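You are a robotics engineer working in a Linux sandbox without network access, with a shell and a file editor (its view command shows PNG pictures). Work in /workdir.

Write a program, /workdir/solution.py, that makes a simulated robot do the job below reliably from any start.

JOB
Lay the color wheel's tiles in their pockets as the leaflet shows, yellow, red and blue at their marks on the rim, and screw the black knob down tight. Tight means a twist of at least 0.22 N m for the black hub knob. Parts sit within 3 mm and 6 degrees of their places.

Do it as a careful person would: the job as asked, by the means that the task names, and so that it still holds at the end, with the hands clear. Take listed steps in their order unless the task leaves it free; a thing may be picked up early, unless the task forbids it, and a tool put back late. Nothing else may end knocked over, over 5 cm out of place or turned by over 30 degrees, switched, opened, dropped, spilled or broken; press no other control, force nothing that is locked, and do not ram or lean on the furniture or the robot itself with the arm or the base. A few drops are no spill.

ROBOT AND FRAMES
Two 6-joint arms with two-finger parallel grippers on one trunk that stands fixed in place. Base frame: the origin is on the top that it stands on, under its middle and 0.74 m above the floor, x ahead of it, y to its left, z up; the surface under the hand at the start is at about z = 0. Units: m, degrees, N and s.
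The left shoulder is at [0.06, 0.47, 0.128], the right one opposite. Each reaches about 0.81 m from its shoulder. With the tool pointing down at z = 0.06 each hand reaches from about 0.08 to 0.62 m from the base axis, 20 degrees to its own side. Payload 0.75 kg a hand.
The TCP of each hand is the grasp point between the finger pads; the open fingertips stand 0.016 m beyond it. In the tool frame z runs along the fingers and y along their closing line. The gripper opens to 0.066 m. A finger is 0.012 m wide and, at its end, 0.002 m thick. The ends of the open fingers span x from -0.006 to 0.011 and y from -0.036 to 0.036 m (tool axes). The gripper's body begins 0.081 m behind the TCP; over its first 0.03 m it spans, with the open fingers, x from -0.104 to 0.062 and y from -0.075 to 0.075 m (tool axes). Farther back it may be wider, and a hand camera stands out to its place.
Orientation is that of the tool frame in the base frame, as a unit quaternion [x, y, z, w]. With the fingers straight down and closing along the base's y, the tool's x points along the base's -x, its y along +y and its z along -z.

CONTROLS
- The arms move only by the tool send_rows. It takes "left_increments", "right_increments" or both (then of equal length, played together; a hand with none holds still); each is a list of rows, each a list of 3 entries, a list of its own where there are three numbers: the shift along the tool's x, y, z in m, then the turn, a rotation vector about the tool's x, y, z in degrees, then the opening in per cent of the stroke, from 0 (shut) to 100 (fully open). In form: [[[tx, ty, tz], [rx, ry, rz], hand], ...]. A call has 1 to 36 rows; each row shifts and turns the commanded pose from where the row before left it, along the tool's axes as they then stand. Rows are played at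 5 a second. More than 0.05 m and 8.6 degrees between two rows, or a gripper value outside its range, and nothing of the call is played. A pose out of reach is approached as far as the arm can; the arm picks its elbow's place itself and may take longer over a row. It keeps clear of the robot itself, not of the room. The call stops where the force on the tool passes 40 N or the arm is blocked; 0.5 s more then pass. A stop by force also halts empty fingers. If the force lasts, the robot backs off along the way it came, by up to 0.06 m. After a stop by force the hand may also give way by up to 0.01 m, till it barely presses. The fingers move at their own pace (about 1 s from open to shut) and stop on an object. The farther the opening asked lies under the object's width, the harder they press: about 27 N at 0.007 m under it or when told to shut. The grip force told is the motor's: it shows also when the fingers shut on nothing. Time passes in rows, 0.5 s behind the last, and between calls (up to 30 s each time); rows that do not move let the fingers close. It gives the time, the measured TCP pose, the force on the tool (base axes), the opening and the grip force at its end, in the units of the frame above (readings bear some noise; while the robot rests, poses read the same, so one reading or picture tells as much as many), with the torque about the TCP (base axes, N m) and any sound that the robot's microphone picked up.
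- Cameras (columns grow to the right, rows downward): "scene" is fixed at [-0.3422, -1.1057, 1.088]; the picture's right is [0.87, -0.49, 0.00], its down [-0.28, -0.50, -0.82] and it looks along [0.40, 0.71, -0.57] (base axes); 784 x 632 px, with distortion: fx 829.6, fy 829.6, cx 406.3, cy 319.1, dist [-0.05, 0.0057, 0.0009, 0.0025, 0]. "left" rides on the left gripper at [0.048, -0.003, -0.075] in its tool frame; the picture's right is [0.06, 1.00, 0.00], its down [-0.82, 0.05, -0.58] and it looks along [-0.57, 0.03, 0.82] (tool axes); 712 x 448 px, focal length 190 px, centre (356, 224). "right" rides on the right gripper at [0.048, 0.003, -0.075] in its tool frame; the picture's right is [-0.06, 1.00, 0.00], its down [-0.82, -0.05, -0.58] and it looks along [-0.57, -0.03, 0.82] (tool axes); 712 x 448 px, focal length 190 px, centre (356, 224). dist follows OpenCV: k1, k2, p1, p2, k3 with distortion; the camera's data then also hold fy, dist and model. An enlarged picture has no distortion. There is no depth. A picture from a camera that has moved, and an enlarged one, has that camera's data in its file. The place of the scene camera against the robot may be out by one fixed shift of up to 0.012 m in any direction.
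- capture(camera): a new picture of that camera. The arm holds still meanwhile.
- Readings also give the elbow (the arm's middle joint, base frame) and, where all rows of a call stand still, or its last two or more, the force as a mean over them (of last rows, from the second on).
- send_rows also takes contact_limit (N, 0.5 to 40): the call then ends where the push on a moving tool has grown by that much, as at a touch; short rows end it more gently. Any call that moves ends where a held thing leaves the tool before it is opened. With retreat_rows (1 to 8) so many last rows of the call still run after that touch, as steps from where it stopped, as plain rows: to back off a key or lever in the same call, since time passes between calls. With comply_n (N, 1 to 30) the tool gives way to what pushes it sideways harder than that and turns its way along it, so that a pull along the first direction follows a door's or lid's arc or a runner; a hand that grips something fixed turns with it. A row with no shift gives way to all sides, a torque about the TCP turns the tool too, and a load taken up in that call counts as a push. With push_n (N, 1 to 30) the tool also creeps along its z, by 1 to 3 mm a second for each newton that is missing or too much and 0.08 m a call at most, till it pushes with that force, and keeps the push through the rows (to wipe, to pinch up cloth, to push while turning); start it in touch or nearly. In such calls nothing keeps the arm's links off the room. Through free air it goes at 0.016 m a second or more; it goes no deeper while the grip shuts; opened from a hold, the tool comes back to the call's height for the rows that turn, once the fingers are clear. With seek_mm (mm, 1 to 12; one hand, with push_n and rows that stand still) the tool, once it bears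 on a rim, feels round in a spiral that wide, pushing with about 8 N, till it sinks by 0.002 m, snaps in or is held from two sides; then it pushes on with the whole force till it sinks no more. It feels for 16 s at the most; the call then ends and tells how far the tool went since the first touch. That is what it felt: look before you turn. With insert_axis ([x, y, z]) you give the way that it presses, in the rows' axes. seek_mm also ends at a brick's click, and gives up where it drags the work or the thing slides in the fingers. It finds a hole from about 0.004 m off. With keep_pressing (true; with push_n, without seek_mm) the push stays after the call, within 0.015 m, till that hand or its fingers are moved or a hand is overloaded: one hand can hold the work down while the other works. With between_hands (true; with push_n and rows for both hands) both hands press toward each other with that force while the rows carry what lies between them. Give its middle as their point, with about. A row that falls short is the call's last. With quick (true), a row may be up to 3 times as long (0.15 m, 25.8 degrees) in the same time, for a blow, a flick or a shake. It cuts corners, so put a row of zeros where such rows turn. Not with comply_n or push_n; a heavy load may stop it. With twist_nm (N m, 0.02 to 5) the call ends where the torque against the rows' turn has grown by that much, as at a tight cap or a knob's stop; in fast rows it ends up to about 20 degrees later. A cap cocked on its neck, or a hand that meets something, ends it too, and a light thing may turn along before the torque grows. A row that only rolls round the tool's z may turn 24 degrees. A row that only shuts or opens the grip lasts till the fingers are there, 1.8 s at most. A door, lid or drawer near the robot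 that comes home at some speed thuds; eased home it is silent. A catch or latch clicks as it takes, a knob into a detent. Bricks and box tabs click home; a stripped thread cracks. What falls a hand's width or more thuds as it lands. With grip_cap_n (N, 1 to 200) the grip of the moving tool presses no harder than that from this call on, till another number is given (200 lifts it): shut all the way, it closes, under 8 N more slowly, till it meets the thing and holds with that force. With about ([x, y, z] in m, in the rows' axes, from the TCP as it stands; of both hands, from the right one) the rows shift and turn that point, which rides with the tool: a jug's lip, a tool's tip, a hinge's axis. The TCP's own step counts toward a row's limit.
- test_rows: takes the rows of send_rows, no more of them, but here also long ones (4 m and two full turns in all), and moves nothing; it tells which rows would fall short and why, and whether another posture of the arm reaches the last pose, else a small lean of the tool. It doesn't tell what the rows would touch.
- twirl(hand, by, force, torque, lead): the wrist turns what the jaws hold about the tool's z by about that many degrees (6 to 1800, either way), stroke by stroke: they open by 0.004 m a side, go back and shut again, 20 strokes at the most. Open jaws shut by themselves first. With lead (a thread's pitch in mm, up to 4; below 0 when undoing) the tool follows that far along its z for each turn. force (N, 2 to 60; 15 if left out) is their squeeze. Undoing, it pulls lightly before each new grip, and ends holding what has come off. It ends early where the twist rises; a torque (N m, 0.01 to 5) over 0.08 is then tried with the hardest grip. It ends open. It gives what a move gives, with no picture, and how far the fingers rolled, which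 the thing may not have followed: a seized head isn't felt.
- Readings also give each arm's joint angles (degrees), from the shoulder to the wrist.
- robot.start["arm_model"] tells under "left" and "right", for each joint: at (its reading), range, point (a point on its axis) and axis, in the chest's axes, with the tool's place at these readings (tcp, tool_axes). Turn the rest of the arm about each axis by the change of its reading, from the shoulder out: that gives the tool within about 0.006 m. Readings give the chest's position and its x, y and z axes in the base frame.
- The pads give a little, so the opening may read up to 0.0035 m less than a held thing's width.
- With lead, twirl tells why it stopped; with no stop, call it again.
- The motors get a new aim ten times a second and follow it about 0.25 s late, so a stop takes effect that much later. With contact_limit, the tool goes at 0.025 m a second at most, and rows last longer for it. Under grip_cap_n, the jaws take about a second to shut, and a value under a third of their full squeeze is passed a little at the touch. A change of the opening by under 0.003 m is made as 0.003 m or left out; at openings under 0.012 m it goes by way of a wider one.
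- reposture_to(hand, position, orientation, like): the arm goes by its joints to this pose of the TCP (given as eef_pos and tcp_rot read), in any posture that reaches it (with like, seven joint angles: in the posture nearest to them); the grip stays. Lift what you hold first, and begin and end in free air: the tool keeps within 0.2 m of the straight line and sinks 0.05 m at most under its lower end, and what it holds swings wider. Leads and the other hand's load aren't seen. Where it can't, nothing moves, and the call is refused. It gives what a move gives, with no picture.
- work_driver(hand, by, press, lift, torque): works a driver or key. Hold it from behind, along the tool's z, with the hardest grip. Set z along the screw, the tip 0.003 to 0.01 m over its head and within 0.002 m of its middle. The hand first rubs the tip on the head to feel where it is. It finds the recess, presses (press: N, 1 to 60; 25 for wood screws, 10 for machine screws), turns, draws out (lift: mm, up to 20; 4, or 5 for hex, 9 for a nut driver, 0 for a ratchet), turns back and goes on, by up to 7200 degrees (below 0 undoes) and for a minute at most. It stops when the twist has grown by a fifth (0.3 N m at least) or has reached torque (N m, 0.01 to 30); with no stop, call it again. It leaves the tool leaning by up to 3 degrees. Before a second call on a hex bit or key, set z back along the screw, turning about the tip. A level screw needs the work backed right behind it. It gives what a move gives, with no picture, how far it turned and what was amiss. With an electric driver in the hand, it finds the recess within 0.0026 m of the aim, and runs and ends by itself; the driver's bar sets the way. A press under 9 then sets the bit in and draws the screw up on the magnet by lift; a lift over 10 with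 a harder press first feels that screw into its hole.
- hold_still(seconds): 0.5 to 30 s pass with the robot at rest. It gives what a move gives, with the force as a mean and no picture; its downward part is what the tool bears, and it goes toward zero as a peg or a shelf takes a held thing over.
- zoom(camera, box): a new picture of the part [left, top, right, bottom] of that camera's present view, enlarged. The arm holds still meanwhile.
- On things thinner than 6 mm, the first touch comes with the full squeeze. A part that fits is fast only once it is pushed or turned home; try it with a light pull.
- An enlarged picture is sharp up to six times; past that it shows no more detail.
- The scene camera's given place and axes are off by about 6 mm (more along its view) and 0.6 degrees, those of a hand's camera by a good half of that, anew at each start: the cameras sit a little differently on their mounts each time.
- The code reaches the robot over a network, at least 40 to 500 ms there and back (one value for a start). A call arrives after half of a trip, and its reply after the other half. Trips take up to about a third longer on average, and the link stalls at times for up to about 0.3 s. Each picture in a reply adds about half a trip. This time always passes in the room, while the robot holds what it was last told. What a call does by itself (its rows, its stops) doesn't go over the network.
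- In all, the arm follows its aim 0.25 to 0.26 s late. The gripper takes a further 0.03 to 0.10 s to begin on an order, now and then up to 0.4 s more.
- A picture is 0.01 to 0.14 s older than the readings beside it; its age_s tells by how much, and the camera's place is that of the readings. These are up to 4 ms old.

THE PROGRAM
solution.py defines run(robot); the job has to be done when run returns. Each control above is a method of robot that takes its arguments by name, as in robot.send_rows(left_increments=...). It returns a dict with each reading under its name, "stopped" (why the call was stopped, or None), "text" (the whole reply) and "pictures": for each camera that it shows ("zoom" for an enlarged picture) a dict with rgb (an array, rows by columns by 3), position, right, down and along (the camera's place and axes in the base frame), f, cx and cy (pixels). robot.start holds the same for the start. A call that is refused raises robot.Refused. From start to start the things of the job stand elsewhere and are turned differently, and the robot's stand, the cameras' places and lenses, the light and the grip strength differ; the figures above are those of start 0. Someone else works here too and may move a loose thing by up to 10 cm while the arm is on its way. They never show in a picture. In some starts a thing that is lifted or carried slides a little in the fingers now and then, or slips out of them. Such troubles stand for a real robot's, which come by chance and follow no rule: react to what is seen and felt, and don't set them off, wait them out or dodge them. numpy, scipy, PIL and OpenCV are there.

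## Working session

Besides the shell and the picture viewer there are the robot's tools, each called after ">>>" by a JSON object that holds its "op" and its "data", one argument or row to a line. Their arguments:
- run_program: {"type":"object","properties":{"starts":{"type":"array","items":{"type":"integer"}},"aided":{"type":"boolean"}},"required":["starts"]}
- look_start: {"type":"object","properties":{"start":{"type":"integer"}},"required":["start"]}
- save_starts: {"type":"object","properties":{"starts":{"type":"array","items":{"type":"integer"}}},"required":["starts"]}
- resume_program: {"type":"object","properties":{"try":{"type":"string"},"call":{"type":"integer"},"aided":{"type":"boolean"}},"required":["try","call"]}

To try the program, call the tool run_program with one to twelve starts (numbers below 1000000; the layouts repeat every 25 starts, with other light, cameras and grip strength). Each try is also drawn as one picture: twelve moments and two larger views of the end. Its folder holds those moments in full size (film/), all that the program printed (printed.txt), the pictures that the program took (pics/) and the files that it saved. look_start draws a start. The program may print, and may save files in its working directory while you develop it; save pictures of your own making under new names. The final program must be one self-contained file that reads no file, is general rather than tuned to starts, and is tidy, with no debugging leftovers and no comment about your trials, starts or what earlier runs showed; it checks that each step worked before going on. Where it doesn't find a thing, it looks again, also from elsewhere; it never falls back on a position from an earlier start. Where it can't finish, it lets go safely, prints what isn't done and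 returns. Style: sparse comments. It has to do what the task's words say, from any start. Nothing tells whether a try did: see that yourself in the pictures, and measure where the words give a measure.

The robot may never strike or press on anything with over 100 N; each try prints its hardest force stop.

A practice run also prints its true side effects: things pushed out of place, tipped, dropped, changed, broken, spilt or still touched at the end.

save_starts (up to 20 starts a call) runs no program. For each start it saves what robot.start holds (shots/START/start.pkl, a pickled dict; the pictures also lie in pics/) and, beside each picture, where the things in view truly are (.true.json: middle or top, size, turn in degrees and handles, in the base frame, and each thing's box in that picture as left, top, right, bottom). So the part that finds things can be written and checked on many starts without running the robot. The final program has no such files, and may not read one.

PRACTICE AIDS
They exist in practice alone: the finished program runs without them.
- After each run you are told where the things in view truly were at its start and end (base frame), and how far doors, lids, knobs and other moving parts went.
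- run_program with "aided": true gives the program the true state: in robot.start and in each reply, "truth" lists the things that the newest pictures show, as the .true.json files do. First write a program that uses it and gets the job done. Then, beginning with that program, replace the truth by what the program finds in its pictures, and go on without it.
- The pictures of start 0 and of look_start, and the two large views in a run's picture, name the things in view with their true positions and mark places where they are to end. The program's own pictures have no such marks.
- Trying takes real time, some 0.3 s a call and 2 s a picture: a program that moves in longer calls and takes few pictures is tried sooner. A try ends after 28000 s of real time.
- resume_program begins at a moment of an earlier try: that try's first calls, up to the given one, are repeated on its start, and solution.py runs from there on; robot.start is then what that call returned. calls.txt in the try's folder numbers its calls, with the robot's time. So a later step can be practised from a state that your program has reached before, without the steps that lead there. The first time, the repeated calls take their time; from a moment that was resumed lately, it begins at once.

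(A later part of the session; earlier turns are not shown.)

```bash
cd /workdir && sed -n 1080,1590p solution.py
```

```text
        """Learns the camera's mount and the arm's errors, and at first the board's place."""
        known, side = self.board, np.sign(arm.shoulder[1])
        views, fit = [], None
        for x, y in ((0.3, 0.2), (0.3, 0.0), (0.3, 0.4), (0.45, 0.2), (0.15, 0.2), (0.3, -0.2)):
            point = np.array([x, y, 0]) if known is None or views else known[:3, 3]
            view = self.look_at(arm, point, 0.26, yaw=0.0 if known is None else -side * 60 * DEG)
            if view is None:
                continue
            views.append(view)
            arm.mount = fit_mount(views[-3:])
            if len(views) == 1:
                arm.balance = white_balance(view)
            fit = find_board(view, rough=True)
            if fit:
                break
        if not fit:
            raise Trouble("the board was not found")
        sightings = [(view, invert(view.camera) @ fit.pose, fit.information)]
        self.board = fit_arm(arm, sightings, known)
        if known is None:
            self.expect_leaflet(Leaflet(flat(self.board[0, 3] + 0.14, self.board[1, 3]), 0.31))
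        facing = bearing(self.board[:3, 3] - arm.shoulder)
        plan = ((-120, 0.16, 45), (-60, 0.11, 0), (0, 0.22, 30), (60, 0.11, 0), (120, 0.13, 0), (30, 0.3, 45))
        for turn, height, lean in plan:
            view = self.look_at(arm, self.board[:3, 3] + RIM_TOP * UP, height, facing + turn * DEG, lean)
            view = view or self.look_at(arm, self.board[:3, 3], 0.3, facing + turn * DEG, lean)
            fit = view and find_board(view, rough=len(sightings) < 4)
            if fit:
                views.append(view)
                sightings.append((view, invert(view.camera) @ fit.pose, fit.information))
                self.board = fit_arm(arm, sightings, known)
        arm.mount = fit_mount(views[:4])
        self.board = fit_arm(arm, sightings, known)
        return views[0]

    def hidden(self, view, point):
        return view.arm.leaflet.distance(np.linspace(point + 0.02 * UP, view.camera[:3, 3], 30)).min() < 0

    def guesses(self, view, colour, rings, z):
        """Poses of tiles of this colour, patch by patch, that are neither laid nor on the leaflet."""
        free = view.clear_of([(tile, self.board @ tile.seat) for tile in self.laid if tile.colour == colour])
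        for guesses in tile_guesses(view, colour, rings, z, free):
            yield [guess for guess in guesses if not self.hidden(view, guess[2][:3, 3])]

    def on_table(self, pose):
        return BOARD_RADIUS < np.linalg.norm((pose - self.board)[:2, 3]) < 0.65 and pose[2, 3] < 0.004

    def note_tiles(self, view):
        """Notes the tiles that lie flat on the table, where this picture shows them best so far."""
        for colour in SECTORS:
            wanted = {tile.ring: tile for tile in self.tiles if tile.colour == colour and tile.seat is None}
            for guesses in self.guesses(view, colour, tuple(wanted), 0.0) if wanted else ():
                found = []
                for score, ring, pose in guesses:
                    offset = pose[:3, 3] - view.camera[:3, 3]
                    slant = np.arctan2(np.hypot(*offset[:2]), -offset[2])
                    if slant < 56 * DEG and score > 0.55 and self.on_table(pose):
                        fit = wanted[ring].fit([view], pose, spread(6, 1, 0.2, 10))
                        if fit.share > 0.8 and fit.tried > 0.6 * len(tile_corners(ring)):
                            rating = 2 * fit.share + score - np.linalg.norm(offset) - 0.2 * slant
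                            found.append((rating, wanted[ring], fit.pose))
                if found:
                    rating, tile, pose = max(found, key=lambda item: item[0])
                    if rating > tile.rating:
                        tile.pose, tile.rating = levelled(pose), rating

    def note_knob(self, view):
        for pose in knob_guesses(view, 0, view.free):
            if self.on_table(pose) and not self.hidden(view, pose[:3, 3]):
                fit = self.knob.fit([view], pose, spread(8, 1, 0.2, 0))
                rating = 2 * fit.share - np.linalg.norm((pose - view.camera)[:3, 3])
                if fit.share > 0.75 and fit.tried > 30 and rating > self.knob.rating:
                    self.knob.pose, self.knob.rating = levelled(fit.pose), rating

    def note(self, view):
        if view is not None:
            self.note_tiles(view)
            self.note_knob(view)

    def survey(self, arm, shift=0.0):
        y = 0.4 + shift if arm.side == "left" else -0.1 - shift
        for x in (0.55, 0.35, 0.16):
            point = np.array([x, y + (x - 0.35) * (0.5 if arm.side == "left" else -0.4), 0])
            self.note(self.look_at(arm, point, 0.25, np.pi if shift else 0.0))

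    def sweep(self, parts, shifts):
        """Surveys the table from one place after another till these parts are found."""
        for shift in shifts:
            for arm in self.arms:
                if any(part.pose is None for part in parts):
                    self.survey(arm, shift)

    def find_fallen(self, part, views):
        """Finds a part that lies askew or on the board, from two pictures."""
        best = Fit(None)
        for view in views:
            for z in np.arange(0.004, 0.04, 0.008):
                if part is self.knob:
                    poses = list(knob_guesses(view, z, view.free))
                else:
                    poses = [guess[2] for guesses in self.guesses(view, part.colour, (part.ring,), z)
                             for guess in guesses[:2]]
                for pose in poses:
                    fit = part.fit(views, pose, spread(5, 5, 7, 10), 12)
                    fit = part.fit(views, fit.pose, spread(2, 2, 4, 4))
                    if fit.share > 0.7 and fit.agreed > max(best.agreed, 0.9 * len(part.outline)):
                        best = fit
        if best.pose is not None:
            part.pose = best.pose

    def search(self, part):
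        """Looks for a part where it was last, then on the board, then all over the table."""
        places = [self.board] if part.pose is None else [part.pose, self.board]
        part.pose, part.rating = None, 0.0
        for place in places:
            point, views = place[:3, 3] * [1, 1, 0], []
            arm = self.nearest_arm(point)
            for height, lean in ((0.18, 0), (0.16, 30)):
                yaw = yaw_of(arm.pose() @ frame(DOWN)) + np.pi * len(views)
                view = self.look_at(arm, point, height, yaw, lean) or self.look_at(arm, point, 0.3, yaw)
                self.note(view)
                views += [view] if view else []
            if part.pose is None or part.fit(views, part.pose, spread(2, 1, 0.2, 2)).share < 0.85:
                self.find_fallen(part, views)
            if part.pose is not None:
                return
        self.sweep([part], (0.0, -0.35, 0.1))
        if part.pose is None:
            raise Trouble(f"the {part.name} was not found")

    def track_board(self, view, others=()):
        """The board's pose as this picture has it."""
        fit = fit_board(view, self.board, spread(3, 1, 0.15, 1.5), (5, 3, 2, 2), self.laid, others)
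        if fit.share < 0.55 or fit.agreed < 40:
            fit = find_board(view, False, self.laid, others)
            if not fit:
                self.regain_board(view.arm)
                raise Trouble("the board was lost from view")
        self.board = levelled(fit.pose)
        return fit.pose

    def regain_board(self, arm):
        for yaw in (0, 120, -120):
            view = self.look_at(arm, self.board[:3, 3], 0.26, yaw * DEG)
            if view is not None:
                load = [(arm.part, view.tool @ arm.held)] if arm.part else []
                fit = find_board(view, False, self.laid, load)
                if fit:
                    self.board = levelled(fit.pose)
                    return

    def find_held(self, view, arm, first, sunk):
        """The held part's pose in the tool, or None; it may have slid or turned in the fingers."""
        part, felt = arm.part, view.tool @ arm.held
        sigma = spread(1.5, 1.5, 1.5, 4) if first else spread(1, 0.8, 2.5 if sunk else 0.8, 4)
        fit = part.fit([view], felt, sigma, 7, sunk)
        for turn in (0, 25, -25, 50, -50, 75, -75):
            if fit.share > (0.6 if turn else 0.85):
                break
            wide = part.fit([view], felt @ flat(0, 0, 0, turn * DEG), spread(3, 2, 3, 12), 14, sunk)
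            if wide.share > max(fit.share + 0.15, 0.7) and wide.agreed > fit.agreed + 4:
                fit, first = wide, not sunk
        if fit.share < 0.5:
            return None
        if first:
            arm.held = invert(view.tool) @ fit.pose
        return invert(view.tool) @ fit.pose

    def seat_of(self, tile, view, board):
        """The tile's pose on the board if this picture shows it in its pocket."""
        pocket = board @ tile.pocket
        fit = tile.fit([view], pocket, spread(1.5, 0.3, 0.2, 2.5), 5, sunk=True)
        miss = difference(pocket, fit.pose)
        if fit.share > 0.6 and tile.overhang(miss) < 1.3 * MM:
            return tile.pocket @ flat(*miss[:2], 0, miss[5])
        return None

    def is_seated(self, tile, arm):
        """Checks a tile from where the hand stands, and if in doubt from other sides."""
        for turn in (0, 180, 90):
            point = transform(self.board, tile.pocket[:3, 3])
            yaw = yaw_of(arm.pose() @ frame(DOWN)) + turn * DEG
            view = self.look_at(arm, point, 0.11, yaw) if turn else arm.look()
            if view is not None:
                board = self.track_board(view, [(tile, self.board @ tile.pocket)])
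                tile.seat = self.seat_of(tile, view, board)
                if tile.seat is not None:
                    return True
        return False

    def inspect(self):
        """Looks the board over from several sides; a tile that none shows in place is not laid."""
        doubtful = self.laid
        arm = self.nearest_arm(self.board[:3, 3])
        for turn in (-90, 90, 0, 180, -45, 135):
            view = doubtful and self.look_at(arm, self.board[:3, 3] + RIM_TOP * UP, 0.12, turn * DEG)
            if view:
                with suppress(Trouble):
                    board = self.track_board(view)
                    doubtful = [tile for tile in doubtful if self.seat_of(tile, view, board) is None]
        for tile in doubtful:
            tile.pose, tile.seat = self.board @ tile.seat, None

    # Planning

    def plan_grasp(self, arm, part, start, end):
        """The best (cost, tool pose in the part's frame) with which the arm gets it from start to end."""
        tilts = {tilt: cost + 2 * (tilt > 12 and self.by_pots(start)) for tilt, cost in TILTS.items()}
        options = sorted((cost + abs(abs(turn) - part.best_turn) / 90, tilt, turn)
                         for tilt, cost in tilts.items() for turn in range(-180, 180, 15))
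        best = (np.inf, None)
        x, z = part.grip_point
        for cost, tilt, turn in options:
            if cost >= best[0]:
                break
            grasp = (frame(rot_z(turn * DEG) @ DOWN @ rot_y(tilt * DEG), (0, 0, z - 0.01 + abs(tilt) * 1e-4))
                     @ flat(-x, 0, -0.01))
            poses = [start @ grasp, backed(start @ grasp, APPROACH), end @ grasp]
            poses += [raised(pose, CLEAR + 0.018 - pose[2, 3]) for pose in poses]
            slack = min(arm.slack(arm.joints(pose)) for pose in poses)
            if slack > 0:
                room = min(self.clearance(arm, pose) for pose in poses)
                cost += (max(0, 0.025 - room) / 0.008) ** 2 + max(0, 1.5 - slack / (6 * DEG))
                cost += 1.5 * sum(other is arm and np.linalg.norm(difference(failed, grasp)[3:]) < 40 * DEG
                                  for other, failed in part.failed)
                if room > 0 and cost < best[0]:
                    best = cost, grasp
        return best

    def relay_spots(self, part):
        """Free places on the table between the arms, as poses of the part, roomiest first."""
        cells = grid((0.3, 0.0), 0.32, 0.004, 0)
        free = (np.linalg.norm(cells - self.board[:3, 3], axis=2) > BOARD_RADIUS) & (cells[..., 0] > 0.06)
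        free &= self.arms[0].leaflet.distance(cells.reshape(-1, 3)).reshape(free.shape) > 0
        free = np.uint8(free)
        others = [other for other in self.tiles + [self.knob] if other is not part and other.pose is not None]
        for outline in self.blocked + [transform(other.pose, other.outline) for other in others]:
            cv2.fillPoly(free, [np.int32(np.round((outline - cells[0, 0])[:, :2] / 0.004))], 0)
        room = cv2.distanceTransform(free, cv2.DIST_L2, 5) * 0.004
        spots = cells[::2, ::2].reshape(-1, 3)
        reach = np.max([np.linalg.norm((spots - arm.shoulder)[:, :2], axis=1) for arm in self.arms], axis=0)
        spots, reach = spots[reach < 0.6], reach[reach < 0.6]
        rated = []
        for yaw in np.arange(24) * 15 * DEG:
            outline = spots[:, None] + part.outline[::2] @ rot_z(yaw).T
            gap = sample(room, (outline - cells[0, 0])[..., :2] / 0.004).min(1)
            rating = (np.minimum(gap, 0.025) - 0.5 * np.maximum(0, reach - 0.55)
                      - 0.3 * np.maximum(0, 0.17 - spots[:, 0]))
            rating[gap < 0.007] = -np.inf
            rated += [(rating[k], flat(*spots[k], yaw)) for k in np.argsort(-rating)[:2] if rating[k] > -1]
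        return [spot for _, spot in sorted(rated, key=lambda item: -item[0])]

    def plan_move(self, part):
        """The arm and grasp for the part's next move, and the spot where it changes hands, if it must."""
        goal = self.board @ part.pocket
        plans = [(*self.plan_grasp(arm, part, part.pose, goal), arm, None) for arm in self.arms]
        if min(plan[0] for plan in plans) > 2.5:
            for arm, other in (self.arms, self.arms[::-1]):
                if self.plan_grasp(arm, part, part.pose, part.pose)[1] is None:
                    continue
                for spot in self.relay_spots(part)[:8]:
                    cost, grasp = self.plan_grasp(arm, part, part.pose, spot)
                    plans.append((2 + cost + self.plan_grasp(other, part, spot, goal)[0], grasp, arm, spot))
        cost, grasp, arm, spot = min(plans, key=lambda plan: plan[0])
        if cost == np.inf:
            raise Trouble(f"no arm can take the {part.name} to its place")
        return arm, grasp, spot

    # Handling

    def pick(self, arm, part, grasp):
        arm.anchor()
        lift, askew = APPROACH, tilt_of(part.pose) > 4 * DEG
        above = backed(part.pose @ grasp, lift)
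        self.travel(arm, above, CLEAR, WIDE if self.clearance(arm, above) > 0.035 else part.opening)
        for attempt in range(8):
            view = arm.look()
            height, tilt = (1.5, 4) if askew else (0.7, 0.2)
            fit = part.fit([view], part.pose, spread(5 if lift else 1.5, height, tilt, 5), 8 if lift else 6)
            if fit.share < 0.7 or fit.tried < 12:
                raise Trouble(f"the {part.name} is not where it was")
            part.pose = fit.pose
            goal = part.pose @ grasp
            miss = difference(backed(goal, lift), view.tool)
            if not lift and np.abs(miss[:3] / [1.6, 2.0, 2.0]).max() < (1 + 0.12 * attempt) * MM:
                break
            lift = 0.02 if np.abs(miss[:2]).max() > (0.007 if lift else 0.004) else 0
            arm.go(arm.joints(backed(goal, lift)), part.opening)
        else:
            raise Trouble(f"the hand did not settle on the {part.name}")
        arm.grip(0)
        if not part.thickness[0] < arm.width < part.thickness[1]:
            raise Trouble(f"the {part.name} was missed")
        arm.part, arm.held = part, invert(arm.pose()) @ part.pose
        arm.held[1, 3] -= transform(arm.held, part.handle).mean(0)[1]

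    def set_down(self, arm, spot=None):
        """Steers the held part into its pocket, or onto a spot on the table."""
        part, pocket = arm.part, spot is None
        target = self.board @ part.pocket if pocket else spot
        floor = CLEAR if self.by_pots(arm.pose()) or self.by_pots(target) else CARRY
        self.travel(arm, raised(target, CARRY - target[2, 3]) @ invert(arm.held), floor, step=0.03)
        aims = pushes = all_pushes = doubts = 0
        for attempt in range(24):
            view = arm.look()
            if arm.width < part.thickness[0]:
                raise Trouble(f"the {part.name} slipped out of the fingers")
            seen = self.find_held(view, arm, attempt == 0, pushes > 0 and pocket)
            if seen is None:
                seen, doubts = arm.held, doubts + (3 if pocket else 0)
            if not pushes:
                held = seen
            if pocket:
                target = self.track_board(view, [(part, view.tool @ seen)]) @ part.pocket
            felt = difference(target, view.tool @ held)
            height, miss = felt[2], (felt + difference(target, view.tool @ seen)) / 2
            entering = difference(target, arm.pose(arm.swung(arm.q, part.entry - height)) @ held)
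            overhang = part.overhang(miss if pushes else entering) if pocket else 0
            # From the bevel of the ribs, a tile slides home by itself.
            deep = min(part.home + 0.0006 * (all_pushes - 1), part.bevel) if pocket else (1 + pushes) * MM
            perched = pocket and abs(difference(held, seen)[3]) > 2.5 * DEG
            if pushes and miss[2] < deep and overhang < 1.5 * MM and not perched:
                return
            if pushes == 3 and not pocket:
                self.blocked.append(transform(spot, part.outline))
                raise Trouble(f"something lies under the {part.name}")
            near = height < part.hover + 0.006
            doubts += not near
            if doubts > 5:
                raise Trouble(f"the {part.name} cannot be steered")
            if pushes < 3 and near and overhang < (1.2 if pushes else 0.9 + 0.25 * aims) * MM:
                pushes, all_pushes = pushes + 1, all_pushes + 1
                arm.go(arm.swung(arm.q, -height - 0.0015 * pushes), step=0.004, touching=True)
            elif part.overhang(miss) > 0.012:
                self.travel(arm, raised(target, CARRY - target[2, 3]) @ invert(held), CARRY, step=0.03)
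                pushes = 0
            else:
                aims, pushes = 0 if pushes else aims + near, 0
                aim = arm.joints(raised(target, part.entry) @ invert(held))
                arm.go(arm.swung(aim, part.hover - part.entry))
        raise Trouble(f"the {part.name} did not go down")

    def let_go(self, arm, width):
        if arm.part is not None:
            arm.part.pose = arm.pose() @ arm.held
        arm.part = None
        arm.grip(width)
        arm.go(arm.lifted(arm.q, CLEAR), step=0.012)

    def recover(self, arm):
        """Puts down what the hand still holds, where it came from if it can, and draws back."""
        part = arm.part
        if part is not None and arm.width > part.thickness[0]:
            origin = part.pose
            with suppress(Trouble):
                arm.go(arm.lifted(arm.q, CARRY))
            arm.anchor()
            gaps = np.linalg.norm(transform(origin, part.outline) - self.board[:3, 3], axis=1) - BOARD_RADIUS
            vacant = [origin] if self.on_table(origin) and gaps.min() > 0 else []
            for spot in vacant + self.relay_spots(part):
                pose = levelled(spot) @ invert(arm.held)
                if arm.slack(arm.joints(pose)) > 0 and self.clearance(arm, pose) > 0.005:
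                    with suppress(Trouble):
                        self.set_down(arm, levelled(spot))
                    break
        with suppress(Trouble):
            self.let_go(arm, max(arm.width + 0.012, 0.025))
        arm.anchor()

    def bring(self, part):
        """Brings a part to its place on the board."""
        lost = part.pose is None
        for _ in range(8):
            if lost:
                self.search(part)
            arm, grasp, spot = self.plan_move(part)
            try:
                self.pick(arm, part, grasp)
                self.set_down(arm, spot)
                self.let_go(arm, part.opening - 0.005)
                if spot is None and (part is self.knob or self.is_seated(part, arm)):
                    return
                lost = spot is None
            except Trouble as trouble:
                print(f"Trying again: {trouble}.")
                self.recover(arm)
                lost = True
                part.failed.append((arm, grasp))
        raise Trouble(f"the {part.name} could not be put in its place")

    def grip_knob(self, arm):
        """Takes the knob on its stud, upright and centred, with the wrist wound back."""
        for attempt in range(6):
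            view = arm.look()
            board = self.track_board(view, [(self.knob, self.knob.pose)])
            self.knob.pose = raised(self.board, self.knob_height(view, board))
            goal = wound_back(arm, transform(board, (KNOB_HOME + 0.036) * UP))
            miss = difference(goal, view.tool)
            centred = np.abs(miss[:3] / [1, 1, 2]).max() < (1.5 + 0.3 * attempt) * MM
            if centred and tilt_of(view.tool) < 3 * DEG:
                break
            arm.go(arm.joints(goal), 0.042)
        arm.relax(goal)
        arm.grip(0)
        if not Knob.thickness[0] < arm.width < Knob.thickness[1]:
            self.knob.pose = None
            raise Trouble("the knob is not on its stud")

    def knob_height(self, view, board):
        fit = max((self.knob.fit([view], raised(board, z), spread(0.8, 2.5, 1, 0), 5)
                   for z in (KNOB_HOME + 0.002, THREAD_TOP - 0.002)), key=lambda fit: fit.agreed)
        return difference(board, fit.pose)[2] if fit.share > 0.55 else self.knob.pose[2, 3]

    def tighten(self, arm):
        """Turns on in small steps, as the board would spin under too hard a twist."""
        start = arm.q[5]
        for _ in range(30):
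            if arm.q[5] > min(start + 40 * DEG, STROKE + 20 * DEG):
                break
            arm.roll(np.clip(25 * (FINAL_TWIST - arm.twist), 1.5, 4) * DEG, 5 * DEG)
            if arm.twist > FINAL_TWIST:
                return True
        return False

    def screw_down(self):
        arm = self.nearest_arm(self.board[:3, 3])
        self.travel(arm, wound_back(arm, self.board[:3, 3] + (CLEAR + 0.018) * UP), CLEAR, WIDE)
        try:
            for _ in range(16):
                self.grip_knob(arm)
                resisted = arm.roll(STROKE - arm.q[5], 5 * DEG, twist_nm=0.15)
                if resisted and self.tighten(arm):
                    break
                arm.grip(0.042)
                arm.roll(-STROKE - arm.q[5], 20 * DEG)
            else:
                raise Trouble("the knob does not draw tight")
        finally:
            self.let_go(arm, 0.042)
        view = arm.look()
        if self.knob_height(view, self.track_board(view, [(self.knob, self.knob.pose)])) > KNOB_HOME + 0.004:
            raise Trouble("the knob jammed before it was down")
        self.tight = True

    # The job

    def prepare(self):
        left, right = self.arms
        for arm in self.arms:
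            arm.anchor()
        self.park(right)
        overview = self.calibrate(left)
        for y in (0, 0.08, -0.08):
            view = self.look_at(left, self.board[:3, 3] + [0.15, y, 0], 0.3, 0.0, 15)
            leaflet = view and find_leaflet(view, self.board)
            if leaflet:
                self.expect_leaflet(leaflet)
                break
        self.note(overview)
        self.note(view)
        self.survey(left)
        self.note(self.calibrate(right))
        corner = transform(right.leaflet.pose, [0, -right.leaflet.half - 0.08, 0])
        view = self.look_at(right, corner, 0.25, 0.0)
        if view:
            right.leaflet = shift_leaflet(view, right.leaflet, -1)
        self.survey(right)
        self.sweep(self.tiles + [self.knob], (-0.35, 0.1))

    def lay_tiles(self):
        for _ in range(3):
            for tile in self.tiles:
                if tile.seat is None:
                    try:
                        self.bring(tile)
                    except Trouble as trouble:
                        print(f"Going on without it: {trouble}.")
            self.inspect()
            if len(self.laid) == len(self.tiles):
                return
        raise Trouble("not every tile is laid")

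    def fasten(self):
        engaged = False
        for _ in range(3):
            if not engaged:
                self.bring(self.knob)
            try:
                return self.screw_down()
            except Trouble as trouble:
                print(f"Trying again: {trouble}.")
                engaged = self.knob.pose is not None and self.knob.pose[2, 3] < THREAD_TOP - 0.002
        raise Trouble("the knob could not be screwed down")


def run(robot):
    job = Job(robot)
    try:
        job.prepare()
        job.lay_tiles()
        job.fasten()
    except (Trouble, robot.Refused) as trouble:
        print(f"Stopped: {trouble}.")
    for arm in job.arms:
        with suppress(Trouble, robot.Refused):
            if arm.part is not None:
                job.recover(arm)
            job.park(arm)
    undone = [f"the {tile.name} is not laid" for tile in job.tiles if tile.seat is None]
    undone += [] if job.tight else ["the knob is not screwed down"]
    print("Not done: " + "; ".join(undone) + "." if undone else "Done.")
```

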